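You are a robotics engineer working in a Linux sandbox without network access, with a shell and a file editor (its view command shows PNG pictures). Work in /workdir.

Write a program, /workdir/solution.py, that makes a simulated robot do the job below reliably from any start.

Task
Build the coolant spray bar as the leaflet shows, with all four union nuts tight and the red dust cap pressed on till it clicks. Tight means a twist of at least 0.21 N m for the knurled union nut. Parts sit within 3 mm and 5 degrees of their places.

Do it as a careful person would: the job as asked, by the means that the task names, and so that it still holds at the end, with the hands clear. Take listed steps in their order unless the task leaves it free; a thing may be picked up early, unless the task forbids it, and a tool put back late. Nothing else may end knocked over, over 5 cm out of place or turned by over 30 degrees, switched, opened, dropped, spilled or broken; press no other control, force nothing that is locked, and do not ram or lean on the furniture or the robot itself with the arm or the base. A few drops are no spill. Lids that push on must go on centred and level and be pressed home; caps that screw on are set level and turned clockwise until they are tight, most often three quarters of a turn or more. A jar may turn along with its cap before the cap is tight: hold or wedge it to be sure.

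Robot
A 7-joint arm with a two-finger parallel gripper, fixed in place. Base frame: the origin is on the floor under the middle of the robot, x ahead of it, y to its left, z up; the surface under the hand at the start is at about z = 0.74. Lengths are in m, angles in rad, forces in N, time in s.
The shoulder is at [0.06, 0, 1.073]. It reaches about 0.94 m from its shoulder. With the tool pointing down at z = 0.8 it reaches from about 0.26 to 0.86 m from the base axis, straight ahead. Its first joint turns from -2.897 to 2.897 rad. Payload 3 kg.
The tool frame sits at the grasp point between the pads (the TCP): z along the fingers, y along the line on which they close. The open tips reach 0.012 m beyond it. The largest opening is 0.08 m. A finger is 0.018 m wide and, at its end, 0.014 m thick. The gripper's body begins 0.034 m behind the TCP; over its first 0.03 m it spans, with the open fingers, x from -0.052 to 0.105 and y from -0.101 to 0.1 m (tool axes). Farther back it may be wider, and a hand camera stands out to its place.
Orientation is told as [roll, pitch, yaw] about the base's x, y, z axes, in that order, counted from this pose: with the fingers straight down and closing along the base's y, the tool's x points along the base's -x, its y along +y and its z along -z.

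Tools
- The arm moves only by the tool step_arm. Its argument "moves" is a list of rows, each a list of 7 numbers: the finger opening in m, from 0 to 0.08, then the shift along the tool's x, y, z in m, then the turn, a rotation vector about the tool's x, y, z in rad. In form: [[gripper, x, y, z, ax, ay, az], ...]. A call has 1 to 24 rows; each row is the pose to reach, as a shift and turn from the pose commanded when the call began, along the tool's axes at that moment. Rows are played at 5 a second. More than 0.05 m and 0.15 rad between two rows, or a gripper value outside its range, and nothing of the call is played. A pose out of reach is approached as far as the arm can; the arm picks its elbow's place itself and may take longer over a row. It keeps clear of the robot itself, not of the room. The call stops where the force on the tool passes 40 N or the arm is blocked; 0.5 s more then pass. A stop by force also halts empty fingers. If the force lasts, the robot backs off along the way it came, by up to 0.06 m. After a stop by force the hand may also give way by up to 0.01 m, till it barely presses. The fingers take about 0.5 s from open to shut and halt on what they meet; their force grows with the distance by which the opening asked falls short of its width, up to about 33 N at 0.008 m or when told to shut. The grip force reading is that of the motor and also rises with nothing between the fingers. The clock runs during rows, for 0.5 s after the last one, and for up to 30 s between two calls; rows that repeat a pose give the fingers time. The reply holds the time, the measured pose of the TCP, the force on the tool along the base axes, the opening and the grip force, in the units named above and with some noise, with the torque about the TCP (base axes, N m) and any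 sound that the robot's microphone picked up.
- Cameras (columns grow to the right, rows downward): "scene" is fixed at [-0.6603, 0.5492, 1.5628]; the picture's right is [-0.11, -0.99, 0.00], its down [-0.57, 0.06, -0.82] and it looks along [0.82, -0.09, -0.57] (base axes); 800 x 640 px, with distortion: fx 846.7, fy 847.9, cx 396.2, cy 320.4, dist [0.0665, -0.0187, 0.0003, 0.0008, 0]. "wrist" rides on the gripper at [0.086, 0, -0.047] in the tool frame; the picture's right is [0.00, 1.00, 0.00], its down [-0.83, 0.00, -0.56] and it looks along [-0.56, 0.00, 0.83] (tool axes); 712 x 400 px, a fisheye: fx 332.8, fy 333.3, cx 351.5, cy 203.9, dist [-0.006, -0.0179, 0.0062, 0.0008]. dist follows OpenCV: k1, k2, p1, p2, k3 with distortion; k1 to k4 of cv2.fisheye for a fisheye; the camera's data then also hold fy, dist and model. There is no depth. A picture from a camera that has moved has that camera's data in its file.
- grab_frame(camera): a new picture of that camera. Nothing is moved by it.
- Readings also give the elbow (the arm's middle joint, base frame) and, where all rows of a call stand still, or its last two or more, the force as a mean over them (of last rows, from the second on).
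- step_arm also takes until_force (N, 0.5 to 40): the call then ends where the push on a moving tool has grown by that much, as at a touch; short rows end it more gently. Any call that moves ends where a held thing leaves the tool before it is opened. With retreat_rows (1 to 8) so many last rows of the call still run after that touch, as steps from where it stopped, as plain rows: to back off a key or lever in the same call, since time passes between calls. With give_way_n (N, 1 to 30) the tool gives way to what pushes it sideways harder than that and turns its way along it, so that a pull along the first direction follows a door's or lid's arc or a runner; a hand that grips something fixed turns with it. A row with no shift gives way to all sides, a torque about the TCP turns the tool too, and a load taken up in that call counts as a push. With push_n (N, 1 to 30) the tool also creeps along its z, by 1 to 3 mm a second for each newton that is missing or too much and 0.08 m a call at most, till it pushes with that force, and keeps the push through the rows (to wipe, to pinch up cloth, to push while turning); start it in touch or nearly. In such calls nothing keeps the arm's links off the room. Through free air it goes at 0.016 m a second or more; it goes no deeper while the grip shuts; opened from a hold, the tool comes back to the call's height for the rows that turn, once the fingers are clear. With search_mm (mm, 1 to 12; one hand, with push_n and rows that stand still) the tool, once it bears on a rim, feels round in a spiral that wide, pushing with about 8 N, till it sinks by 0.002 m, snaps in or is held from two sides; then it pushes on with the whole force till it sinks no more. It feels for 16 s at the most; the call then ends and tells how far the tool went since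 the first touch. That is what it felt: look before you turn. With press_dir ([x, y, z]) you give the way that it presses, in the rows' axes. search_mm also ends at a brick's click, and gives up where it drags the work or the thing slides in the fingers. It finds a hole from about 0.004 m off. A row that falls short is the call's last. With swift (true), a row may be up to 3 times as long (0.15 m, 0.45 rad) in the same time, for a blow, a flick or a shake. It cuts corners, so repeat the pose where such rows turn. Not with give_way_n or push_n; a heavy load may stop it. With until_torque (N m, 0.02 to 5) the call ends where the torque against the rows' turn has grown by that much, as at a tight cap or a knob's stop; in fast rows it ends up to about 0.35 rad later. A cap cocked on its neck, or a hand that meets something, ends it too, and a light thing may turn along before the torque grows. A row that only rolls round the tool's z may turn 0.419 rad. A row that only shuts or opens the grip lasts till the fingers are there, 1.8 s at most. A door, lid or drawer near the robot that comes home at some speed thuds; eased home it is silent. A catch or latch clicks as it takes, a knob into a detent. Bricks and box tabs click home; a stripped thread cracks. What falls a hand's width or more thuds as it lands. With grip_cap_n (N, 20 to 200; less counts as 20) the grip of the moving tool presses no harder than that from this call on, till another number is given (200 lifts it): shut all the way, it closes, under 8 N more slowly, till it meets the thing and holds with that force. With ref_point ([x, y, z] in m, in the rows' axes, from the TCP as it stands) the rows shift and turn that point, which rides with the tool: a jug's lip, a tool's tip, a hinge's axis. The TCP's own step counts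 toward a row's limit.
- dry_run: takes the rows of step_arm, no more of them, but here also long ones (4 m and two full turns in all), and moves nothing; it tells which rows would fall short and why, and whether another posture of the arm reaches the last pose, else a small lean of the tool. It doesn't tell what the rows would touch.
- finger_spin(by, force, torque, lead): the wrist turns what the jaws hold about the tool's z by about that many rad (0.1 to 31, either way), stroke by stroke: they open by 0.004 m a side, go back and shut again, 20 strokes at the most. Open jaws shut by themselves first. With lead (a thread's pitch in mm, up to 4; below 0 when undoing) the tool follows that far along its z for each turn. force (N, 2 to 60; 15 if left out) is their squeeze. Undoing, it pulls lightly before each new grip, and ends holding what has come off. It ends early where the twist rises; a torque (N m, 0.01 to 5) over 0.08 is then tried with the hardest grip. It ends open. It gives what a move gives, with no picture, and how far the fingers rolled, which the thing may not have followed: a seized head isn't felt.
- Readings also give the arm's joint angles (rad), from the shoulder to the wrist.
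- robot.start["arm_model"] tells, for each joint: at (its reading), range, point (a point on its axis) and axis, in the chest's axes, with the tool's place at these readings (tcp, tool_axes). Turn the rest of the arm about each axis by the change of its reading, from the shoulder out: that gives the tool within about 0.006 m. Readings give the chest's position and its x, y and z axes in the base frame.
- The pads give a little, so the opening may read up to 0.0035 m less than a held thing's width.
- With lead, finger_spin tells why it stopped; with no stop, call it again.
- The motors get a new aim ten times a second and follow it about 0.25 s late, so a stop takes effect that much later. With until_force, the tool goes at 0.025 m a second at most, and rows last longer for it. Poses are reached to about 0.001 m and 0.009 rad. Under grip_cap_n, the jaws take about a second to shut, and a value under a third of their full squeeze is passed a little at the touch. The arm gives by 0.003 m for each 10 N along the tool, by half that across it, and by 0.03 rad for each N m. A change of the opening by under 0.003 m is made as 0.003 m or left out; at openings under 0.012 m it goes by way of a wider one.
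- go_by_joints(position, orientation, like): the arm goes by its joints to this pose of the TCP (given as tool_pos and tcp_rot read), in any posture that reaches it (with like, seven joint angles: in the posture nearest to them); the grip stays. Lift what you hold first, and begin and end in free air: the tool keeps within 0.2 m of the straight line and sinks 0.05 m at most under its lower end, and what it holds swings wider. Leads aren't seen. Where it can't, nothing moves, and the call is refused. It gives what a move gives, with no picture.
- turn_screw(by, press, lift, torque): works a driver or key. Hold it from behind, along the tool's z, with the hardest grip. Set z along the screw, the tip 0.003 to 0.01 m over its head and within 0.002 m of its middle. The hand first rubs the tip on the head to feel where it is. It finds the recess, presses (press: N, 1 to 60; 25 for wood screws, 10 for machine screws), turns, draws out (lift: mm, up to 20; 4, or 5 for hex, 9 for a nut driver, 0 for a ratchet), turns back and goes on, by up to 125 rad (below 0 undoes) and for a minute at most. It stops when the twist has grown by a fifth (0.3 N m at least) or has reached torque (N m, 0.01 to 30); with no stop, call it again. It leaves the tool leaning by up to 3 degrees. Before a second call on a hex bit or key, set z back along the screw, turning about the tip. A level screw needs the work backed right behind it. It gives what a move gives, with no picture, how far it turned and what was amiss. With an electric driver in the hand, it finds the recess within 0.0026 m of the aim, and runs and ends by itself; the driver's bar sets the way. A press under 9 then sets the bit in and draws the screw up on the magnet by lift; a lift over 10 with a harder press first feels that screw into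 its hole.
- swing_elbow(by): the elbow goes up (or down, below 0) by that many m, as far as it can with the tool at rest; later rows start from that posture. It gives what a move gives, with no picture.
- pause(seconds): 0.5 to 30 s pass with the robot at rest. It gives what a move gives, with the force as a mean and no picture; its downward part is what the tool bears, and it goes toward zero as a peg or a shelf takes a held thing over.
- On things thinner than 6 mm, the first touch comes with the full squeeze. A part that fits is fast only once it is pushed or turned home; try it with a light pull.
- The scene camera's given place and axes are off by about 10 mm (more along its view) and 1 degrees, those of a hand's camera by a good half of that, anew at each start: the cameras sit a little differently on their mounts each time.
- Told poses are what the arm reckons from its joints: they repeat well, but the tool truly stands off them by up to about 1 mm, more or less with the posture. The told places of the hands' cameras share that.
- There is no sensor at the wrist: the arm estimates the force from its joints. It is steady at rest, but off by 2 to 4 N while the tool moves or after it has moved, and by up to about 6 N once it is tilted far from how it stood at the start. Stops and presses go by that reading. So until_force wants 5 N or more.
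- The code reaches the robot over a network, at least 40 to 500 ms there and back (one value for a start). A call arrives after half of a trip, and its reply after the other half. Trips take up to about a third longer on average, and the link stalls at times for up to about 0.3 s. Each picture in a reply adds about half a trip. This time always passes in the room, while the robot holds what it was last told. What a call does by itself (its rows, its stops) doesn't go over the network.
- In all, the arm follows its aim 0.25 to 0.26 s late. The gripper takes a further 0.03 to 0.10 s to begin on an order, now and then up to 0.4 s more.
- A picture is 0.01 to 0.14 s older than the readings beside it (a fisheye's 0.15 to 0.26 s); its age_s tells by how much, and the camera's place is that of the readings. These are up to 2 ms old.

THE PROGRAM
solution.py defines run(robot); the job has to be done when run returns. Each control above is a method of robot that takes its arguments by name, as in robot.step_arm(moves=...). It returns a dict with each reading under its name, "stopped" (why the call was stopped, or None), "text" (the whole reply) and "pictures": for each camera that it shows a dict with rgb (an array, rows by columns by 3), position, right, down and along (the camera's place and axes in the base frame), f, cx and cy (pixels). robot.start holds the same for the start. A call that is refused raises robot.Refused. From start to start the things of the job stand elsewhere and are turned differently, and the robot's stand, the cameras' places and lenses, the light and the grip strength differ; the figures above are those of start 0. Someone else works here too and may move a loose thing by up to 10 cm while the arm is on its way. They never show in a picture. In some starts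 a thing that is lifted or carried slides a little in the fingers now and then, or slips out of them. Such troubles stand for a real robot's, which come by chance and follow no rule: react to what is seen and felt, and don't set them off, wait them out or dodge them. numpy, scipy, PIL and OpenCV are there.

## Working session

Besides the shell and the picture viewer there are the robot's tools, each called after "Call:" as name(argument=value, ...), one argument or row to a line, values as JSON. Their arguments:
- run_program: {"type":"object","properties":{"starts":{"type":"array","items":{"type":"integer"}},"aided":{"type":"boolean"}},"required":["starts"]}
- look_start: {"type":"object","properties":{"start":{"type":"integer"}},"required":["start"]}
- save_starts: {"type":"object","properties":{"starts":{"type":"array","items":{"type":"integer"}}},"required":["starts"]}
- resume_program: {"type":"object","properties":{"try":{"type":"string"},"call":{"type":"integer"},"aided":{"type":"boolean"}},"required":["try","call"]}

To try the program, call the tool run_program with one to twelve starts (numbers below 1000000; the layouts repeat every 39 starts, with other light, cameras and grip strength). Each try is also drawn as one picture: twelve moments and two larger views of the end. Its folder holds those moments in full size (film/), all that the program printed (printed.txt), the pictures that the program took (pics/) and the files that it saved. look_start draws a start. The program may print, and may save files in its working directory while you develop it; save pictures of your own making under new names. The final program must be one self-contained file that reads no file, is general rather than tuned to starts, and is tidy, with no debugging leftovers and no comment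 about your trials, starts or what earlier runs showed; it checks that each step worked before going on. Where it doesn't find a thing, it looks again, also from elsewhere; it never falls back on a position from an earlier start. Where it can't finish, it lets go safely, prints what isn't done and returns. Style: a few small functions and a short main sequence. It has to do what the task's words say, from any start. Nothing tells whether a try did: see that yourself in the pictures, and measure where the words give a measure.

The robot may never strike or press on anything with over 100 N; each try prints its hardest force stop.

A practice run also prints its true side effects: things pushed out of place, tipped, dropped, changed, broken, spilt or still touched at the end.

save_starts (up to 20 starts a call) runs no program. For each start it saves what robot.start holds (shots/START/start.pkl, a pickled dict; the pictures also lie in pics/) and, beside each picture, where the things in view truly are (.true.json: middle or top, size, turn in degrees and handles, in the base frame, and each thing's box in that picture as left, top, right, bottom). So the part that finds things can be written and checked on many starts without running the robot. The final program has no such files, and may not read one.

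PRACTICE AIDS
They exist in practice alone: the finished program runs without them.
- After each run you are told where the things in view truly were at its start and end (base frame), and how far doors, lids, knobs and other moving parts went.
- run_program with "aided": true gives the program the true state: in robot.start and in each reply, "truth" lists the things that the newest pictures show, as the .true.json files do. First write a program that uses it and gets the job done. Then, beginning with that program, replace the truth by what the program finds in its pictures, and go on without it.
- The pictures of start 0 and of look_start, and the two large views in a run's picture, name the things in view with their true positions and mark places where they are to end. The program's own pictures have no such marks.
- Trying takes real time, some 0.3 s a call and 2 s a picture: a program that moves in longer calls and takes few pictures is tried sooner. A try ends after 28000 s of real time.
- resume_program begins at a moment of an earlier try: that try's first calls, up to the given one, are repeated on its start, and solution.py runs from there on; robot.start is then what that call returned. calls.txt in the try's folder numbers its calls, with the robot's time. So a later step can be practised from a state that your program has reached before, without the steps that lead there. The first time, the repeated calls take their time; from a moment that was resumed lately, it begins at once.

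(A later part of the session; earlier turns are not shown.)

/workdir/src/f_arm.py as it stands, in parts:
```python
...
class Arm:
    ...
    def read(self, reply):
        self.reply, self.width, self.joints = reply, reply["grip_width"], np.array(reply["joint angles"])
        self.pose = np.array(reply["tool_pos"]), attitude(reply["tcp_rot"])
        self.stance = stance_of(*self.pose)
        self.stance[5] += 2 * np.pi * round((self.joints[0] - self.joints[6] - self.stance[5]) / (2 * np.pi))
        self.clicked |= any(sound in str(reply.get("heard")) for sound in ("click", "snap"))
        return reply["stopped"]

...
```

```bash
cd /workdir && cat devhook.py devhook2.py devhook3.py dev.py mk.sh ck.sh lg.sh build.sh pics.py; ls runs | tail -60
```

```text
# ===== dev hook =====
import json as _json, time as _time
np.set_printoptions(precision=4,suppress=True,linewidth=200)
_LOG=open('log.txt','w'); _VJ=open('views.jsonl','w'); TAG=['']; _T0=_time.time()
def log(*x): print('%5.0f'%(_time.time()-_T0),*x,file=_LOG,flush=True)
_look=Arm.look
def _look2(self):
    self.read(self.robot.pause(seconds=0.5))
    r=self.robot.grab_frame(camera="wrist"); self.truth=r.get('truth')
    _VJ.write(_json.dumps(dict(tag=TAG[0],p=self.pose[0].tolist(),R=self.pose[1].tolist(),w=self.width,mount=list(self.mount),truth=r.get('truth')))+'\n'); _VJ.flush()
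    return View(r["pictures"]["wrist"], self.pose, self.width, self.mount)
Arm.look=_look2
_follow=Arm.follow
def _follow2(self,stances,**kw):
    _follow(self,stances,**kw)
    q,room=self.kinematics.solve(stances[-1:]); e=(self.pose[0]-stances[-1,:3])*1e3
    if abs(q[0]-self.joints).max()>.9 or abs(e).max()>3: log('  posture',len(stances),stances[-1].round(2),'err',e.round(1),'q',self.joints.round(2),'plan',q[0].round(2))
Arm.follow=_follow2
_le=Arm.lift_elbow
def _le2(self):
    q=self.joints.copy(); p=self.pose[0].copy(); t=self.reply['time_s']; _le(self)
    if (q!=self.joints).any(): log('  elbow',q.round(2),self.joints.round(2),((self.pose[0]-p)*1e3).round(1),round(self.reply['time_s']-t,1))
Arm.lift_elbow=_le2
import pickle, traceback
KIND={'white check valve':'valve','steel hose tail':'tail','blue strainer':'strainer','brass spray jet':'jet','knurled union nut':'nut','red dust cap':'cap'}
def tiltof(p): return round(float(np.degrees(np.arccos(np.clip(p.axis[2],-1,1)))))
def show(p): return '%s %s t%d f%.2f'%(p.kind,(p.middle*1e3).round(1).tolist(),tiltof(p),p.fit)
def brief(arm):
    r=arm.reply; extra=[l[:150] for l in r['text'].split('\n') if l and not l.startswith(('time_s','tool_pos','tcp_rot','contact_f','wrist_t','grip_','joint','elbow','chest','truth','stops so','mean force'))]
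    return f"t{r['time_s']} {r['tool_pos']} F{r['contact_force']} w{r['grip_width']} {extra}"
def dump(bench,name='bench.pkl'):
    d=dict(bench.__dict__); d['loose']=[p.__dict__ for p in bench.loose]; d['stacks']=[[p.__dict__ for p in s] for s in bench.stacks]
    d['done']=[]
    pickle.dump(d,open(name,'wb'))
def wrap(name,before=None,after=None,tag=None):
    f=globals()[name]
    def g(*a,**k):
        old=TAG[0]
        if tag: TAG[0]=tag(*a) if callable(tag) else tag
        if before: before(*a)
        try: r=f(*a,**k)
        except Exception as e:
            if not getattr(e,'_l',0): e._l=1; log('  !',name,repr(e)[:200])
            raise
        finally: TAG[0]=old
        if after: after(r,*a)
        return r
    globals()[name]=g
wrap('find_bar',tag='first'); wrap('survey',tag='pan'); wrap('search_bench',tag='mid',before=lambda *a:log('search'),after=lambda r,arm,b,*a:dump(b))
wrap('study_bar',tag='cal',after=lambda r,arm,b,v:log('bar',place_of(b.bar),(arm.mount*1e3).round(1)))
wrap('inspect',tag=lambda arm,b,c:'i %.4f %.4f'%tuple(c),after=lambda r,arm,b,c:log('inspect',c,[show(p) for p in b.loose if np.linalg.norm(p.middle[:2]-c)<.055]))
_travel=travel
def travel(arm,bench,goal):
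    try: _travel(arm,bench,goal)
    except Trouble: log('  ! travel',arm.stance.round(4).tolist(),goal.round(4).tolist(),arm.opening); dump(bench,'fail.pkl'); raise
def _tr(arm,kind,near):
    T=[t for t in (getattr(arm,'truth',None) or []) if KIND.get(t['name'])==kind]
    if not T: return ''
    t=min(T,key=lambda t:np.linalg.norm(np.subtract(t['centre'],near))); return ' TRUE %s t%s'%((np.array(t['centre'])*1e3).round(1).tolist(),t['tilt'])
_ARM=[None]
def mm(x): return (np.array(x)*1e3).round(1).tolist()
wrap('pick',tag='pick',before=lambda arm,b,m:log('PICK',show(m.part),'->',show(m.goal),'hold',mm(m.hold[:3]),round(np.degrees(m.hold[3])),'pitch',np.degrees([m.pick[4],m.place[4]]).round(),'t',arm.reply['time_s']),after=lambda r,arm,*a:log('  picked',mm(arm.held.pose[0]),brief(arm)))
wrap('refit',after=lambda r,v,p:log('  refit',show(r),_tr(_ARM[0],r.kind,r.middle)))
wrap('find_in_hand',after=lambda r,v,h:log('  inhand',mm(r.pose[0]),np.degrees(hold_of(r.pose)[3]).round(1),'f%.2f'%r.fit,mm(to_world(v.tool,r.middle)),_tr(_ARM[0],r.kind,to_world(v.tool,r.middle))))
wrap('locate_port',after=lambda r,v,b,p:log('  port',mm(r)))
_LW=[None]; wrap('weigh',after=lambda r,*a:_LW.__setitem__(0,r))
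wrap('locate_seated',after=lambda r,v,p,sh,*a:log('  seated',p.kind,'NO' if r is None else '',mm(_LW[0].pose[0]-p.pose[0]-sh),'f%.2f'%_LW[0].fit,_tr(_ARM[0],p.kind,p.middle)))
_TW=[]; wrap('stroke',after=lambda r,*a:_TW.append(round(float(r),2)))
wrap('spin_range',after=lambda r,*a:log('  spin',r[0].round(3),round(r[1],2)))
wrap('let_go',before=lambda *a:(_TW and log('  twists',_TW),_TW.clear()))
wrap('berth_for',after=lambda r,b,h:log('berth',place_of(h),place_of(r),reach_of(to_world(r,PORTS))))
wrap('take_aim',tag='aim',after=lambda r,arm,*a:log('  aim',mm(r[:3]),np.degrees(r[3:]).round(1)))
for _n in ('insert','is_seated','tighten','press','put_down','back_off','review','drag_bar'): wrap(_n,tag=_n,before=lambda arm,*a,n=_n:log(n.upper(),arm.reply['time_s']),after=lambda r,arm,*a,n=_n:log('  done',n,r))
_lower=Arm.lower
def _lower2(self,h,f,*a):
    r=_lower(self,h,f,*a); log('  lower %.4f left %.1f'%(h,r*1e3),brief(self)); return r
Arm.lower=_lower2
_read=Arm.read
def _read2(self,reply):
    r=_read(self,reply); _ARM[0]=self; t=reply.get('text','')
    if any(k in t for k in ('rolled','felt','sank','slid','left the')) or (r and 'touch' not in r and 'grown' not in r): log('  >',brief(self))
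    return r
Arm.read=_read2

import zlib as _zlib, base64 as _b64
CK=None; MAXT=2600; MAXTROUBLE=3; _NT=[0]
class Abort(BaseException): pass
class Proxy:
    def __init__(s,r,n=0): s._r=r; s.n=n
    def __getattr__(s,k):
        v=getattr(s._r,k)
        if k in('start','Refused') or not callable(v): return v
        def f(*a,**kw):
            s.n+=1; r=v(*a,**kw)
            if 'heard' in r.get('text',''): log('  HEARD',s.n,k,[l for l in r['text'].split('\n') if 'heard' in l],[x for x in r if 'hear' in x or 'sound' in x])
            if r.get('time_s',0)>MAXT: raise Abort('time')
            return r
        return f
def _pd(p): return None if p is None else dict(p.__dict__)
def checkpoint(arm,bench,what=''):
    d=dict(bench.__dict__); d['loose']=[_pd(p) for p in bench.loose]; d['stacks']=[[_pd(p) for p in s] for s in bench.stacks]
    d['done']=[STEPS.index(x) for x in bench.done]
    for k in('top','clutter'): d[k]=np.float16(d[k])
    a=dict(kin=arm.kinematics.__dict__,opening=arm.opening,mount=arm.mount,held=_pd(arm.held),n=arm.robot.n)
    open('ck_%d.bin'%arm.robot.n,'wb').write(_zlib.compress(pickle.dumps((d,a)))); log('CK',arm.robot.n,what)
def restore(robot):
    d,a=pickle.loads(_zlib.decompress(_b64.b64decode(CK))); b=Bench(); b.__dict__.update(d)
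    b.loose=[Part(**p) for p in d['loose']]; b.stacks=[[Part(**p) for p in s] for s in d['stacks']]; b.done={STEPS[i] for i in d['done']}; b.top=np.float32(b.top); b.clutter=np.float32(b.clutter)
    arm=Arm.__new__(Arm); arm.robot=Proxy(robot,a['n']); arm.kinematics=Kinematics.__new__(Kinematics); arm.kinematics.__dict__.update(a['kin'])
    arm.opening,arm.mount,arm.held=a['opening'],a['mount'],a['held'] and Part(**a['held']); arm.clicked=False; arm.read(dict(dict(stopped=None),**robot.start)); return arm,b
for _n in('place','tighten','press'): wrap(_n,before=lambda arm,b,k,p,n=_n:checkpoint(arm,b,(n,k,p)))
wrap('drag_bar',before=lambda arm,b,*a:checkpoint(arm,b,'drag'))
_names=[a.__name__ for a,_,_ in STEPS]
for _n in set(_names): globals()[_n].__name__=_n
STEPS=[(globals()[n],k,p) for n,(_,k,p) in zip(_names,STEPS)]
def _cnt(*a):
    _NT[0]+=1
    if _NT[0]>MAXTROUBLE: raise Abort('troubles')
wrap('review',before=_cnt)
_run=run
def main(robot):
    if CK: work(*restore(robot))
    else: _run(Proxy(robot))
def run(robot):
    try: main(robot)
    except Abort as e: print('ABORT',e)
    except Exception as e: log(traceback.format_exc()); print('CRASH',repr(e))
    log('end',_ARM[0].reply['time_s'])
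import json,pickle,glob,os,sys,time
import numpy as np, cv2
np.set_printoptions(precision=4,suppress=True,linewidth=200)
for _f in sorted(glob.glob('/workdir/src/[a-y]_*.py')): exec(compile(open(_f).read(),_f,'exec'))
def loadpic(f):
    d=json.load(open(f[:-4]+'.json')); d['rgb']=cv2.imread(f)[...,::-1].copy(); return d
def toolof(p):
    R=Rotation.from_matrix(np.array([p['right'],p['down'],p['along']]).T@CAMERA[1].T).as_matrix(); return np.array(p['position'])-R@CAMERA[0],R
def loadview(f,mount=np.zeros(6),opening=.08):
    p=loadpic(f); return View(p,toolof(p),opening,mount)
def loadrun(d,mount=None,tags=None):
    """views logged by devhook"""
    L=[json.loads(l) for l in open(d+'/views.jsonl')]; F=sorted(glob.glob(d+'/pics/*_wrist.png'),key=lambda f:int(os.path.basename(f).split('_')[0]))[1:]
    if mount is None: mount=np.array(L[-1]['mount'])
    out=[]
    for l,f in zip(L,F):
        if tags and l['tag'] not in tags: continue
        v=View(loadpic(f),(np.array(l['p']),np.array(l['R'])),l['w'],mount); v.tag=l['tag']; v.file=f; v.truth=l.get('truth'); out.append(v)
    return out
def draw(v,items,k=1,box=None):
    im=np.clip(v.image,0,255).astype(np.uint8); o=np.zeros(2)
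    if box is not None:
        x,y,h=map(int,box); im=cv2.getRectSubPix(im,(2*h+1,2*h+1),(x,y)); o=np.array([x-h,y-h])
    im=cv2.resize(im,None,fx=k,fy=k,interpolation=cv2.INTER_CUBIC)
    for outline,pose,*col in items:
        P=outline(to_local(pose,v.pose[0]))[0]
        for q in v.project(to_world(pose,P)):
            if abs(q).max()<2000: cv2.circle(im,tuple(np.int32(((q-o+.5)*k-.5)*16)),12,col[0] if col else (255,0,255),-1,16,4)
    return im
def tile(ims,cols,out='/workdir/tmp/c.png'):
    h=max(i.shape[0] for i in ims); w=max(i.shape[1] for i in ims)
    ims=[cv2.copyMakeBorder(i,0,h-i.shape[0],0,w-i.shape[1],0) for i in ims]
    while len(ims)%cols: ims.append(np.zeros_like(ims[0]))
    cv2.imwrite(out,np.vstack([np.hstack(ims[i:i+cols]) for i in range(0,len(ims),cols)])[...,::-1])
def label(im,t): cv2.putText(im,t,(3,14),0,.45,(255,255,0),1); return im
KIND={'white check valve':'valve','steel hose tail':'tail','blue strainer':'strainer','brass spray jet':'jet','knurled union nut':'nut','red dust cap':'cap'}
def truepart(t):
    k=KIND[t['name']]; tilt=np.radians(t['tilt']); az=np.radians(t['yaw']+90); c=t['centre']
    if t['tilt']==0: floor=t['foot_top_z'][0]
    else: floor=BENCH if c[2]<.76 else BENCH+.018
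    sunk=STEM[k] if t['tilt']==0 and .742<floor<.757 else 0
    if sunk: floor=BENCH+.018-sunk
    return Part(k,rest_pose(k,floor,c[0],c[1],az,tilt),sunk),(floor,c[0],c[1],az,tilt)
def instances(runs):
    out=[]
    for d in runs:
        V=loadrun(d); s=int(d.split('start')[1])%39
        P=[t for t in json.load(open(f'/workdir/shots/{s}/pics/000_scene.true.json'))['things'] if t['size'][0]<.05]; P.sort(key=lambda t:-bearing_of(np.array(t['centre'])))
        for i,t in enumerate(P):
            W=[v for v in V if v.tag=='p%d'%i]
            if len(W)==2 and any(u['name']==t['name'] and np.linalg.norm(np.subtract(u['centre'],t['centre']))<.003 for u in W[1].truth): out.append((t,W,d))
    return out
def loadbench(d):
    V=loadrun(d); b=Bench(); P=[v for v in V if v.tag=='pan']; C=[v for v in V if v.tag=='cal']
    s=int(d.split('start')[1])%39; B=json.load(open(f'/workdir/shots/{s}/pics/000_scene.true.json'))['things'][0]
    b.bar,m,q=calibrate(C,[[*B['centre'][:2],np.radians(B['yaw'])]],np.zeros(6))
    for v in V: v.set_mount(m)
    b.boards=[flat_pose(*f[0]) for f in find_boards(P)]; b.leaflet=flat_pose(*find_leaflet(P)[0]); b.top=find_bench_top(P)
    return b,V
def unpickle(d):
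    D=pickle.load(open(d+'/bench.pkl','rb')); b=Bench(); b.__dict__.update(D); b.clutter=b.clutter if isinstance(b.clutter,np.ndarray) else Bench().clutter; b.loose=[Part(**p) for p in D['loose']]; b.stacks=[[Part(**p) for p in s] for s in D['stacks']]; return b
class FakeArm:
    def __init__(self,s=0):
        st=pickle.load(open(f'/workdir/shots/{s}/start.pkl','rb')); self.kinematics=Kinematics(st); self.opening=.08; self.stance=np.array([.45,.3,1,0,0,.6])
def spotof(v): return np.array([float(x) for x in v.tag.split()[1:]])
def viewsof(d,nums):
    import pics as P
    out={}
    for l,f in P.pics(d):
        n=int(os.path.basename(f).split('_')[0])
        if n in nums or l['tag'] in nums:
            v=View(loadpic(f),(np.array(l['p']),np.array(l['R'])),l['w'],np.array(l['mount'])); v.tag=l['tag']; v.truth=l.get('truth'); v.mount=np.array(l['mount']); v.n=n; v.w=l['w']; out[n]=v
    return out
def loadck(f):
    import zlib
    d,a=pickle.loads(zlib.decompress(open(f,'rb').read())); b=Bench(); b.__dict__.update(d)
    mk=lambda p:Part(**{k:v for k,v in p.items() if k in Part.__dataclass_fields__})
    b.loose=[mk(p) for p in d['loose']]; b.stacks=[[mk(p) for p in s] for s in d['stacks']]; b.top=np.float32(b.top); b.clutter=np.float32(b.clutter); b.done=set()
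    return b,a
#!/bin/bash
cd /workdir; ./build.sh devhook.py devhook2.py devhook3.py "$@"
#!/bin/bash
# ck.sh runs/X/ck_N.bin [more dev files]: dev build that resumes from a checkpoint
cd /workdir; echo "CK='$(base64 -w0 $1)'" > tmp/ckdata.py; shift; ./mk.sh tmp/ckdata.py "$@"
#!/bin/bash
# lg.sh dir [from-pattern] : compact log
grep -v "^ *[0-9]* inspect\|posture\|elbow" $1/log.txt | sed -e 's/stopped in row [0-9]*: the force on the tool changed by as much as was asked[^"]*/TOUCH/' -e 's/; the commanded pose[^]]*//' -e 's/^ *[0-9]* //' -e 's/, /,/g' | sed -e "s/stopped in row [0-9]*: //" | grep -v "^ *done \(insert\|tighten\|is_seated True\|recover\)" | awk -v p="${2:-.}" '$0~p{f=1} f' | cut -c1-${W:-230}
#!/bin/bash
# build.sh [dev files...] : solution.py = src + given dev files
cd /workdir; cat src/*.py "$@" > solution.py; python3 -c "import ast;ast.parse(open('solution.py').read())" && wc -l solution.py
import json,glob,os,sys
def pics(d):
    L=[json.loads(l) for l in open(d+'/views.jsonl')]; F=sorted(glob.glob(d+'/pics/*_wrist.png'),key=lambda f:int(os.path.basename(f).split('_')[0]))[-len(L):]
    return list(zip(L,F))
if __name__=='__main__':
    print(' '.join('%s:%s'%(os.path.basename(f).split('_')[0],l['tag'][:5]) for l,f in pics(sys.argv[1]) if l['tag'] in sys.argv[2:]))
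008_start27
009_start27
010_start27
011_start11
011_start18
012_start11
012_start18
012_start25
012_start5
013_start27
014_start0
014_start1
014_start10
014_start12
014_start13
014_start2
014_start3
014_start4
014_start5
014_start7
014_start8
014_start9
015_start0
015_start13
015_start14
015_start20
015_start23
015_start5
015_start8
015_start9
016_start0
016_start27
016_start6
017_start0
017_start27
017_start6
018_start6
019_start6
020_start6
021_start6
022_start6
023_start13
023_start15
023_start2
023_start27
023_start5
023_start9
024_start13
025_start13
026_start13
027_start13
028_start13
029_start13
030_start13
031_start13
032_start13
033_start13
034_start13
035_start13
036_start13
```

```bash
cd /workdir && grep -h "twists\|does not get\|  spin" runs/023_start27/log.txt runs/023_start9/log.txt | sed 's/, /,/g' | cut -c1-260; grep -n -B8 -A3 "does not get" runs/023_start27/log.txt | sed 's/, /,/g' | cut -c1-220; echo; grep -h "lower" runs/023_*/log.txt | awk '$5>1.7' | sed 's/, /,/g' | cut -c1-200
```

```text
  605   spin [0.565 0.379 0.809 0.    0.    1.134] 1.92
  930   twists [0.03,0.04,0.1,0.1,0.01,0.04,0.04,-0.03,0.14,0.13,0.12,0.08,-0.05,0.01,0.05,-0.03,0.21,0.31,0.19,0.26,0.1,0.16,0.17,0.07,0.12,0.1,0.18,0.01,-0.06]
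  931   ! tighten Trouble('the nut does not get tight')
  932   spin [0.565 0.379 0.809 0.    0.    1.222] 1.92
 1069   twists [-0.14,0.01,-0.05,0.24,0.09,0.07,0.12,0.02,0.19,0.26,0.07,0.2]
 1072   spin [0.502 0.367 0.809 0.    0.    1.222] 1.92
 1363   twists [-0.04,-0.07,-0.12,-0.1,-0.01,-0.19,-0.21,-0.12,-0.12,-0.14,-0.06,0.06,-0.07,0.01,-0.01,0.01,0.12,0.12,0.12,0.23]
 1367   spin [0.447 0.356 0.809 0.    0.    1.222] 1.92
 1666   twists [-0.07,-0.03,-0.14,-0.01,-0.08,-0.09,-0.0,-0.11,-0.04,-0.03,-0.15,-0.09,-0.02,-0.15,-0.0,-0.06,-0.07,0.02,0.21,0.25,0.22]
 1670   spin [0.392 0.346 0.809 0.    0.    1.222] 1.92
 2020   twists [-0.01,-0.01,0.1,0.0,0.07,0.0,0.0,-0.04,-0.1,0.02,-0.01,0.07,-0.09,-0.1,-0.06,-0.01,0.24,0.17,0.2,0.21,0.25,0.3]
  797   spin [0.488 0.451 0.809 0.    0.    4.014] 1.92
 1069   twists [-0.01,-0.04,-0.06,-0.03,-0.05,-0.11,-0.05,0.04,-0.01,-0.04,-0.06,-0.07,-0.04,-0.04,-0.08,-0.06,0.09,0.17,0.18,0.17,0.31]
 1072   spin [0.549 0.468 0.809 0.    0.    1.309] 1.92
 1378   twists [0.0,-0.03,-0.06,0.06,0.04,0.03,-0.03,0.04,-0.06,-0.09,-0.07,-0.06,-0.12,-0.01,-0.09,-0.04,0.11,0.16,0.22,0.24,0.19]
 1381   spin [0.603 0.482 0.809 0.    0.    1.309] 1.92
 1659   twists [0.01,-0.01,-0.08,0.03,0.04,-0.05,-0.07,-0.02,-0.03,0.01,-0.02,-0.08,-0.03,0.05,-0.04,-0.02,0.34,0.21,0.27]
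 1664   spin [0.657 0.497 0.809 0.    0.    1.309] 1.92
 1964   twists [-0.07,-0.03,-0.07,0.06,-0.06,0.02,-0.06,-0.01,-0.07,-0.01,0.04,0.06,0.0,0.06,0.02,0.04,0.21,0.19,0.18]
246-  605   seated nut  [0.3,-0.2,0.0] f0.57  TRUE [392.0,344.0,801.0] t0
247-  605   done is_seated True
248-  605 CK 439 ('tighten','nut',0)
249-  605 TIGHTEN 686.3
250-  605   spin [0.565 0.379 0.809 0.    0.    1.134] 1.92
251-  608   port [0.0,-0.7,-0.5]
252-  625   lower 0.8088 left -0.9 t726.8 [0.5655,0.3783,0.8079] F[0.3,0.4,-0.6] w0.0373 []
253-  930   twists [0.03,0.04,0.1,0.1,0.01,0.04,0.04,-0.03,0.14,0.13,0.12,0.08,-0.05,0.01,0.05,-0.03,0.21,0.31,0.19,0.26,0.1,0.16,0.17,0.07,0.12,0.1,0.18,0.01,-0.06]
254:  931   ! tighten Trouble('the nut does not get tight')
255-  931 BACK_OFF 1005.4
256-  932   done back_off None
257-  932 REVIEW 1007.2

  389   lower 0.7707 left 3.0 t419.9 [0.5475,0.5369,0.7737] F[1.7,3.7,3.1] w0.0406 []
  572   lower 0.8076 left 10.7 t678.3 [0.4621,0.5221,0.8183] F[1.0,-0.6,1.1] w0.0169 ["stopped in row 7: the force on the tool changed by as much as was asked; the commanded pose now lies on the row's
  629   lower 0.8052 left 10.5 t754.8 [0.5799,0.5393,0.8157] F[0.7,0.4,1.3] w0.0171 ["stopped in row 8: the force on the tool changed by as much as was asked; the commanded pose now lies on the row's 
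  574   lower 0.8169 left 2.0 t657.0 [0.4647,0.4018,0.8189] F[-0.3,2.8,0.6] w0.0108 ["stopped in row 5: the force on the tool changed by as much as was asked; the commanded pose now lies on the row's 
  362   lower 0.8071 left 10.0 t384.1 [0.6363,0.4853,0.8171] F[1.9,-1.1,0.4] w0.0171 ["stopped in row 8: the force on the tool changed by as much as was asked; the commanded pose now lies on the row's
  394   lower 0.8053 left 10.9 t415.6 [0.5909,0.4404,0.8162] F[0.8,1.5,-0.3] w0.0171 ["stopped in row 6: the force on the tool changed by as much as was asked; the commanded pose now lies on the row's
  338   lower 0.8087 left 10.7 t358.2 [0.4951,0.3673,0.8194] F[-0.7,0.9,-1.0] w0.017 ["stopped in row 8: the force on the tool changed by as much as was asked; the commanded pose now lies on the row's
  398   lower 0.8055 left 10.6 t419.5 [0.3929,0.3458,0.8161] F[-0.8,0.4,1.0] w0.0173 ["stopped in row 7: the force on the tool changed by as much as was asked; the commanded pose now lies on the row's
  371   lower 0.8067 left 12.6 t406.6 [0.6693,0.4598,0.8193] F[-1.5,-1.6,1.6] w0.0168 ["stopped in row 7: the force on the tool changed by as much as was asked; the commanded pose now lies on the row'
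  379   lower 0.8067 left 7.5 t413.4 [0.6694,0.4614,0.8142] F[-1.7,-1.6,1.5] w0.0168 ["stopped in row 4: the force on the tool changed by as much as was asked; the commanded pose now lies on the row's
  472   lower 0.8084 left 9.5 t533.8 [0.6684,0.4569,0.8179] F[-1.0,-2.5,-0.1] w0.0168 ["stopped in row 8: the force on the tool changed by as much as was asked; the commanded pose now lies on the row'
  517   lower 0.8109 left 8.7 t590.7 [0.6024,0.4447,0.8196] F[-1.2,0.0,1.8] w0.0168 ["stopped in row 8: the force on the tool changed by as much as was asked; the commanded pose now lies on the row's 
  547   lower 0.8086 left 9.6 t628.3 [0.5488,0.4474,0.8182] F[-1.1,-0.3,2.7] w0.0172 ["stopped in row 7: the force on the tool changed by as much as was asked; the commanded pose now lies on the row's
  578   lower 0.8099 left 9.5 t669.8 [0.4926,0.4439,0.8194] F[-1.6,-0.4,0.7] w0.0168 ["stopped in row 7: the force on the tool changed by as much as was asked; the commanded pose now lies on the row's
  272   lower 0.7709 left 2.9 t320.1 [0.5703,0.4736,0.7738] F[-0.8,-0.8,1.9] w0.0399 ["stopped in row 2: the force on the tool changed by as much as was asked; the commanded pose now lies on the row's
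  379   lower 0.8058 left 10.6 t451.8 [0.4877,0.4507,0.8164] F[0.4,0.8,0.5] w0.0168 ["stopped in row 11: the force on the tool changed by as much as was asked; the commanded pose now lies on the row's
  439   lower 0.8080 left 11.0 t528.8 [0.6012,0.4864,0.819] F[0.5,0.0,-0.9] w0.0168 ["stopped in row 7: the force on the tool changed by as much as was asked; the commanded pose now lies on the row's 
  576   lower 0.7595 left 6.4 t739.5 [0.5609,0.384,0.7659] F[-0.9,-0.8,0.8] w0.0185 ["stopped in row 4: the force on the tool changed by as much as was asked; the commanded pose now lies on the row's 
```

```bash
cd /workdir && cat tmp/t13.py; echo ------; cat tmp/t16.py; echo ------; cat tmp/x6.py; cat sub.py
```

```text
import sys; sys.path.insert(0,'/workdir')
from dev import *
D=[f'runs/014_start{s}' for s in (1,2,3,4,7,10,12)]+sorted(glob.glob('runs/015_*'))
if len(sys.argv)>1: D=sys.argv[1:]
arm=FakeArm()
for d in D:
    b=unpickle(d); t0=time.time(); out=[]
    for kind,port in STEPS:
        for _ in range(5):
            m=next(filter(None,moves_towards(arm,b,kind,port)),None)
            if not m: out.append('%s%d FAIL'%(kind,port)); break
            p=m.part; tilt=np.degrees(np.arccos(np.clip(p.axis[2],-1,1))); b.loose.remove(p)
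            if abs(m.pick[4])+abs(m.place[4])>.3 or not m.goal.sunk: out.append('%s t%.0f %s%.0f/%.0f'%(p.kind,tilt,'' if m.goal.sunk else 'D%.2f '%np.linalg.norm(p.middle-m.goal.middle),np.degrees(m.pick[4]),np.degrees(m.place[4])))
            if m.goal.sunk: b.stacks[port].append(m.goal); break
            g=m.goal; b.loose.append(Part(g.kind,rest_pose(g.kind,g.floor,*g.middle[:2],np.arctan2(g.axis[1],g.axis[0]),0 if g.axis[2]>.9 else np.radians(LYING[g.kind])),fit=.5))
    print(d[-2:],'%.0fs'%(time.time()-t0),'; '.join(out),flush=True)
------
import sys,re; sys.path.insert(0,'/workdir')
from dev import *
def holds(d):
    out=[]; cur=None
    for l in open(d+'/log.txt'):
        m=re.search(r'PICK (\w+).*hold \[.*\] (-?\d+) pitch',l)
        if m: k,lean=m[1],float(m[2])
        m=re.search(r'picked \[(.*?)\]',l)
        if m: h=np.r_[np.array(eval(m[1]))*MM,np.radians(lean)]
        if ' INSERT' in l: ins=True
        if ' PUT_DOWN' in l: ins=False
        if ('inhand' in l or '! find_in_hand' in l): out.append((k,h,ins,l))
    return out
if __name__=='__main__':
  ims=[]
  for s in(27,15,9,2,13,5):
    d=f'runs/023_start{s}'; H=[h for h in holds(d) if h[2]]; V=list(viewsof(d,['aim']).values()); assert len(H)==len(V),(len(H),len(V))
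    n=0
    for (k,h,_,l),v in zip(H,V):
        if k in sys.argv[1:] and abs(h[3])<.01 and n<1:
            p=Part(k,compose(v.tool,held_pose(h))); n+=1
            ims.append(label(draw(v,[(p.outline,p.pose,(0,255,255))],5,(*v.project(p.middle),52)),str(s)))
  tile(ims,3)
------
DS=[-0.3]
def tj(arm,near):
    r=arm.robot.grab_frame(camera='wrist'); T=[t for t in r['truth'] if ('jet' in t['name'] or 'tail' in t['name']) and np.linalg.norm(np.subtract(t['centre'],near)[:2])<.02]
    return T and (mm(T[0]['centre']),T[0]['tilt'],T[0]['yaw'])
def main(robot):
    arm,bench=restore(robot); arm.opening=0.0; arm.robot.n=596; rng=np.random.default_rng()
    base=arm.stance.copy(); arm.shift(-UP*.0015); arm.grip(.0186)
    def stn(p,x,z): return stances_for(p+[-.0008,.0002,0],[base[5]],0,np.array([x*MM,0,z*MM,0]))[0]
    def go(st):
        a=arm.stance.copy(); a[2]=.86; b=st.copy(); b[2]=.86
        arm.follow(rows_through([arm.stance,a,b])); arm.settle(b,.0004); arm.shift(-UP*(arm.stance[2]-st[2]),.008)
    for port in(3,2,1):
        near=seated(bench,'jet',port).pose[0]; st=stn(near,0,23); go(st); o=[]
        for k in range(30):
            s=tj(arm,near)
            if k: o[-1]+=(s and s[2]-y,)
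            if not s or s[1]>3 or s[0][2]>811: break
            y=s[2]; arm.follow(st[None]); arm.grip(0.0); z=arm.stance[2]; lean=0; d=DS[k%len(DS)]
            e=st.copy(); e[4]=np.radians(lean); e[:3]=near+[-.0008,.0002,0]-attitude(e[3:])@[0,0,.023]; e[:2]+=rng.uniform(-.0005,.0005,2); e[2]=z+.0025
            arm.follow(e[None]); e[2]=z+d*MM; arm.follow(np.linspace(arm.stance,e,3)[1:])
            o.append((float(round((arm.stance[2]-z)*1e3,1)),)); arm.grip(.0186)
        log(port,o,'last',tj(arm,near))
def sub(f,a,b,n=1):
    f='/workdir/src/'+f if '/' not in f else f
    s=open(f).read(); assert a in s,(f,a); open(f,'w').write(s.replace(a,b,n))
```

```bash
cd /workdir && ls runs/023_start27 | grep -v ck_; cat runs/023_start27/printed.txt | head; tail -5 runs/023_start27/calls.txt; tail -1 runs/023_start27/views.jsonl | python3 -c "
import json,sys
for t in json.loads(sys.stdin.read())['truth']: print(t)
" | cut -c1-330; grep -h "picked" runs/023_*/log.txt | head -3; ls runs/019_start6 runs/018_start6; W=200 ./lg.sh runs/019_start6 | head -70
```

```text
bench.pkl
calls.txt
film
film.png
log.txt
pics
printed.txt
solution.py
views.jsonl
port 1: the nut does not get tight
1056 1947.3 s step_arm
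1057 1948.4 s pause
1058 1948.5 s grab_frame
1059 1949.6 s step_arm
1060 1950.9 s step_arm
{'name': 'spray bar body', 'centre': [0.477, 0.362, 0.766], 'size': [0.244, 0.072, 0.052], 'yaw': -171.0, 'tilt': 0, 'foot_top_z': [0.74, 0.792]}
{'name': 'white check valve', 'centre': [0.564, 0.377, 0.79], 'size': [0.018, 0.018, 0.022], 'yaw': 162.0, 'tilt': 0, 'foot_top_z': [0.779, 0.801]}
{'name': 'steel hose tail', 'centre': [0.564, 0.377, 0.819], 'size': [0.018, 0.018, 0.043], 'yaw': 129.0, 'tilt': 0, 'foot_top_z': [0.797, 0.84]}
{'name': 'blue strainer', 'centre': [0.501, 0.366, 0.79], 'size': [0.018, 0.018, 0.022], 'yaw': 76.0, 'tilt': 0, 'foot_top_z': [0.779, 0.801]}
{'name': 'brass spray jet', 'centre': [0.39, 0.348, 0.81], 'size': [0.018, 0.018, 0.024], 'yaw': -113.0, 'tilt': 0, 'foot_top_z': [0.797, 0.822]}
{'name': 'blue strainer', 'centre': [0.39, 0.348, 0.79], 'size': [0.018, 0.018, 0.022], 'yaw': 49.0, 'tilt': 0, 'foot_top_z': [0.779, 0.801]}
{'name': 'brass spray jet', 'centre': [0.446, 0.357, 0.81], 'size': [0.018, 0.018, 0.024], 'yaw': -98.0, 'tilt': 0, 'foot_top_z': [0.797, 0.822]}
{'name': 'blue strainer', 'centre': [0.446, 0.357, 0.79], 'size': [0.018, 0.018, 0.022], 'yaw': -15.0, 'tilt': 0, 'foot_top_z': [0.779, 0.801]}
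{'name': 'brass spray jet', 'centre': [0.501, 0.366, 0.81], 'size': [0.018, 0.018, 0.024], 'yaw': 6.0, 'tilt': 0, 'foot_top_z': [0.797, 0.822]}
{'name': 'knurled union nut', 'centre': [0.564, 0.377, 0.795], 'size': [0.03, 0.03, 0.023], 'yaw': -7.0, 'tilt': 0, 'foot_top_z': [0.784, 0.807]}
{'name': 'knurled union nut', 'centre': [0.501, 0.366, 0.795], 'size': [0.03, 0.03, 0.023], 'yaw': 130.0, 'tilt': 0, 'foot_top_z': [0.784, 0.807]}
{'name': 'knurled union nut', 'centre': [0.446, 0.357, 0.795], 'size': [0.03, 0.03, 0.023], 'yaw': -116.0, 'tilt': 0, 'foot_top_z': [0.784, 0.807]}
{'name': 'knurled union nut', 'centre': [0.391, 0.348, 0.795], 'size': [0.03, 0.03, 0.023], 'yaw': -9.0, 'tilt': 0, 'foot_top_z': [0.784, 0.807]}
{'name': 'red dust cap', 'centre': [0.564, 0.377, 0.834], 'size': [0.017, 0.017, 0.018], 'yaw': 164.0, 'tilt': 0, 'foot_top_z': [0.824, 0.843]}
{'name': 'spray bar leaflet', 'centre': [0.782, 0.543, 0.873], 'size': [0.42, 0.193, 0.265], 'yaw': -58.0, 'tilt': 0, 'foot_top_z': [0.74, 1.005]}
{'name': 'black parts board', 'centre': [0.687, 0.117, 0.749], 'size': [0.26, 0.2, 0.018], 'yaw': -42.0, 'tilt': 0, 'foot_top_z': [0.74, 0.758]}
  562   picked [8.6, -0.0, 27.6] t666.3 [0.1972, 0.6793, 0.7759] F[0.0, 0.6, -3.0] w0.0169 []
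  584   picked [-8.6, -0.0, 26.6] t697.9 [0.3815, 0.5324, 0.7879] F[2.3, 0.6, -0.2] w0.0171 []
  617   picked [-0.0, -0.0, 25.8] t740.9 [0.3478, 0.5642, 0.7858] F[0.3, -0.8, -0.9] w0.0171 []
runs/018_start6:
calls.txt
ck_427.bin
ck_502.bin
film
film.png
log.txt
pics
printed.txt
solution.py
views.jsonl

runs/019_start6:
calls.txt
ck_427.bin
ck_643.bin
film
film.png
log.txt
pics
printed.txt
solution.py
views.jsonl
CK 427 
PICK nut [671.0,-215.0,769.5] t0 f0.68 -> nut [655.1,-117.0,800.7] t0 f0.00 hold [0.0,0.0,21.0] 0 pitch [ 0. -0.] t 1087.4
  refit nut [671.3,-214.7,769.5] t0 f0.63  TRUE [671.0,-216.0,769.0] t0
  lower 0.7870 left -0.2 t1096.4 [0.6707,-0.2145,0.7868] F[-2.7,-0.3,1.2] w0.0372 []
  lower 0.7790 left 0.6 t1097.9 [0.6715,-0.2144,0.7796] F[1.6,1.6,1.0] w0.0372 []
  picked [0.1,0.0,21.5] t1100.6 [0.6706,-0.2148,0.7989] F[-1.6,0.0,-1.9] w0.0288 []
INSERT 1100.6
  inhand [-0.2,0.3,21.6] 0.0 f0.63 [655.4,-116.9,846.8]  TRUE [655.0,-118.0,847.0] t0
  port [654.7,-116.6,791.7] d [-0.4,0.4,-0.0]
  seated jet [0.1,0.0,0.0] f0.57  TRUE [655.0,-117.0,810.0] t0
  aim [654.5,-116.8,810.8] [ -0.    0.  -15.3]
  lower 0.8113 left 0.1 t1112.1 [0.6545,-0.1167,0.8114] F[-0.5,0.4,0.0] w0.0288 []
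IS_SEATED 1115.0
  port [654.6,-116.5,791.6] d [-0.5,0.5,-0.1]
  seated nut [0.1,-0.2,0.1] f0.53  TRUE [654.0,-117.0,801.0] t0
  port [654.6,-116.7,791.6] d [-0.5,0.3,-0.1]
  lower 0.8080 left -0.1 t1125.7 [0.6552,-0.1163,0.8079] F[0.4,-0.5,0.6] w0.0369 []
start [([0.654,-0.117,0.801],-84.0,0),([0.713,-0.052,0.766],-132.0,0)]
0 T0 -0.05 T [0.09,0.1,0.09,0.15,0.17,0.04] 0.107 [-2.2,-0.2,-2.1] 29.1 0.0291 None
     open 0.0 [([0.655,-0.117,0.801],167.0,0),([0.714,-0.052,0.766],-132.0,0)]
1 T0 -0.07 T [0.16,0.06,0.13,0.01,0.09,0.03] 0.08 [0.3,2.2,-0.3] 29.3 0.0291 None
     open 0.05 [([0.654,-0.117,0.8],58.0,0),([0.713,-0.052,0.766],-132.0,0)]
2 T0 0.07 T [0.09,-0.08,0.13,0.09,0.05,0.06] 0.057 [-0.4,1.6,-0.1] 29.2 0.0295 None
     open 0.06 [([0.654,-0.117,0.8],-51.0,0),([0.714,-0.052,0.766],-132.0,0)]
3 T0 -0.01 T [0.05,0.13,-0.05,-0.03,0.14,0.08] 0.053 [-1.7,0.9,1.7] 28.9 0.0291 None
     open 0.07 [([0.654,-0.117,0.8],-160.0,0),([0.714,-0.052,0.766],-132.0,0)]
4 T0 -0.07 T [0.01,0.0,0.05,0.06,-0.06,0.04] 0.017 [-0.3,1.0,0.4] 29.7 0.0291 None
     open 0.0 [([0.654,-0.117,0.799],92.0,0),([0.713,-0.052,0.766],-132.0,0)]
5 T0 0.03 T [0.06,0.06,0.05,0.2,0.0,0.09] 0.077 [-4.7,0.2,0.4] 28.9 0.0291 None
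     open 0.13 [([0.654,-0.117,0.799],-17.0,0),([0.714,-0.052,0.766],-132.0,0)]
6 T0 0.09 T [0.08,0.02,0.17,0.04,-0.03,0.2] 0.08 [-3.4,-0.1,-0.5] 28.7 0.0291 None
     open 0.06 [([0.655,-0.117,0.798],-125.0,0),([0.714,-0.052,0.766],-132.0,0)]
7 T0 0.07 T [0.02,-0.03,0.05,0.12,0.08,0.09] 0.055 [-0.3,2.2,-3.3] 29.1 0.0291 None
     open -0.04 [([0.655,-0.117,0.798],126.0,0),([0.714,-0.052,0.766],-132.0,0)]
8 T0 -0.04 T [0.02,0.14,0.08,-0.04,0.02,0.24] 0.077 [0.6,-0.4,-0.2] 29.0 0.0291 None
     open 0.14 [([0.655,-0.117,0.797],18.0,0),([0.714,-0.052,0.766],-132.0,0)]
9 T0 -0.01 T [0.01,0.17,0.0,0.13,0.05,0.0] 0.06 [-3.4,-0.5,0.2] 28.7 0.0291 None
     open 0.01 [([0.655,-0.118,0.797],-91.0,0),([0.714,-0.052,0.766],-132.0,0)]
10 T0 0.0 T [-0.08,0.04,0.0,0.17,0.07,-0.04] 0.027 [1.3,1.8,-0.2] 29.4 0.0291 None
     open -0.01 [([0.655,-0.118,0.796],161.0,0),([0.714,-0.052,0.766],-132.0,0)]
11 T0 0.05 T [0.03,0.22,0.04,-0.02,-0.02,0.13] 0.063 [0.6,0.3,-0.2] 28.8 0.0291 None
     open 0.15 [([0.655,-0.118,0.796],52.0,0),([0.714,-0.052,0.766],-132.0,0)]
12 T0 0.03 T [-0.04,0.01,-0.09,0.17,-0.06,0.18] 0.028 [-1.9,2.2,0.4] 29.4 0.0291 None
     open 0.17 [([0.655,-0.118,0.796],-56.0,0),([0.714,-0.052,0.766],-132.0,0)]
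13 T0 0.05 T [0.03,0.34,0.25,0.29,0.25,0.18] 0.223 [-0.1,2.7,-0.4] 29.2 0.0291 None
     open 0.01 [([0.655,-0.118,0.795],-101.0,0),([0.714,-0.052,0.766],-132.0,0)]
14 T0 0.05 T [0.33,0.24,0.31,0.28,0.26,0.26] 0.28 [-0.7,0.9,0.4] 29.3 0.0291 None
     open -0.01 [([0.655,-0.118,0.795],-103.0,0),([0.714,-0.052,0.766],-132.0,0)]
15 T0 0.14 T [0.31,0.26,0.56,0.37,0.35,0.38] 0.372 [-0.7,-0.7,-2.7] 28.7 0.0291 None
     open 0.07 [([0.654,-0.118,0.795],-105.0,0),([0.714,-0.052,0.766],-132.0,0)]
16 T0 0.15 T [0.12,0.23,0.39,0.21,0.22,0.41] 0.263 [0.1,1.5,-1.4] 28.7 0.0291 None
     open 0.21 [([0.654,-0.118,0.795],-106.0,0),([0.713,-0.052,0.766],-132.0,0)]
[([0.654,-0.118,0.795],-106.0,0),([0.713,-0.052,0.766],-132.0,0)]
CK 643 
PICK cap [669.7,-471.9,749.0] t0 f0.52 -> cap [772.7,13.9,835.7] t0 f0.00 hold [0.0,0.0,16.0] 0 pitch [0. 0.] t 1389.1
  refit cap [669.8,-472.7,749.0] t0 f0.44  TRUE [669.0,-473.0,749.0] t0
  lower 0.7640 left 0.0 t1400.5 [0.6702,-0.4728,0.764] F[-0.9,0.8,-0.1] w0.0242 []
  lower 0.7560 left 0.1 t1402.2 [0.6705,-0.473,0.7561] F[-1.2,2.3,-0.9] w0.0242 []
  picked [-0.5,0.0,16.2] t1404.8 [0.6707,-0.4729,0.776] F[-1.3,1.0,-0.9] w0.0164 []
INSERT 1404.8
  inhand [-0.7,0.1,15.7] 0.3 f0.47 [772.5,13.9,864.2]  TRUE [773.0,14.0,864.0] t0
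  port [772.4,14.0,791.5] d [-0.4,0.1,-0.2]
  seated tail [-0.2,0.0,0.0] f0.57  TRUE [773.0,13.0,819.0] t0
  aim [772.4,13.5,842.3] [  0.    0.3 104.8]
  lower 0.8503 left 0.3 t1419.9 [0.7721,0.013,0.8506] F[1.2,0.1,-0.2] w0.0164 []
  port [772.3,13.8,791.8] d [-0.5,-0.1,0.1]
  lower 0.8637 left -0.7 t1429.8 [0.773,0.014,0.863] F[-0.2,0.0,0.7] w0.0 []
t1431.0 [0.773,0.0142,0.8621] F[-0.2,1.0,0.4] w0.0 [] [-0.29,0.77,0.49]
t1432.2 [0.7729,0.014,0.861] F[-0.9,-0.6,0.6] w0.0 [] [-0.83,-0.4,0.6]
t1433.5 [0.7728,0.0141,0.86] F[0.3,1.6,0.1] w0.0 [] [0.04,1.18,0.17]
```

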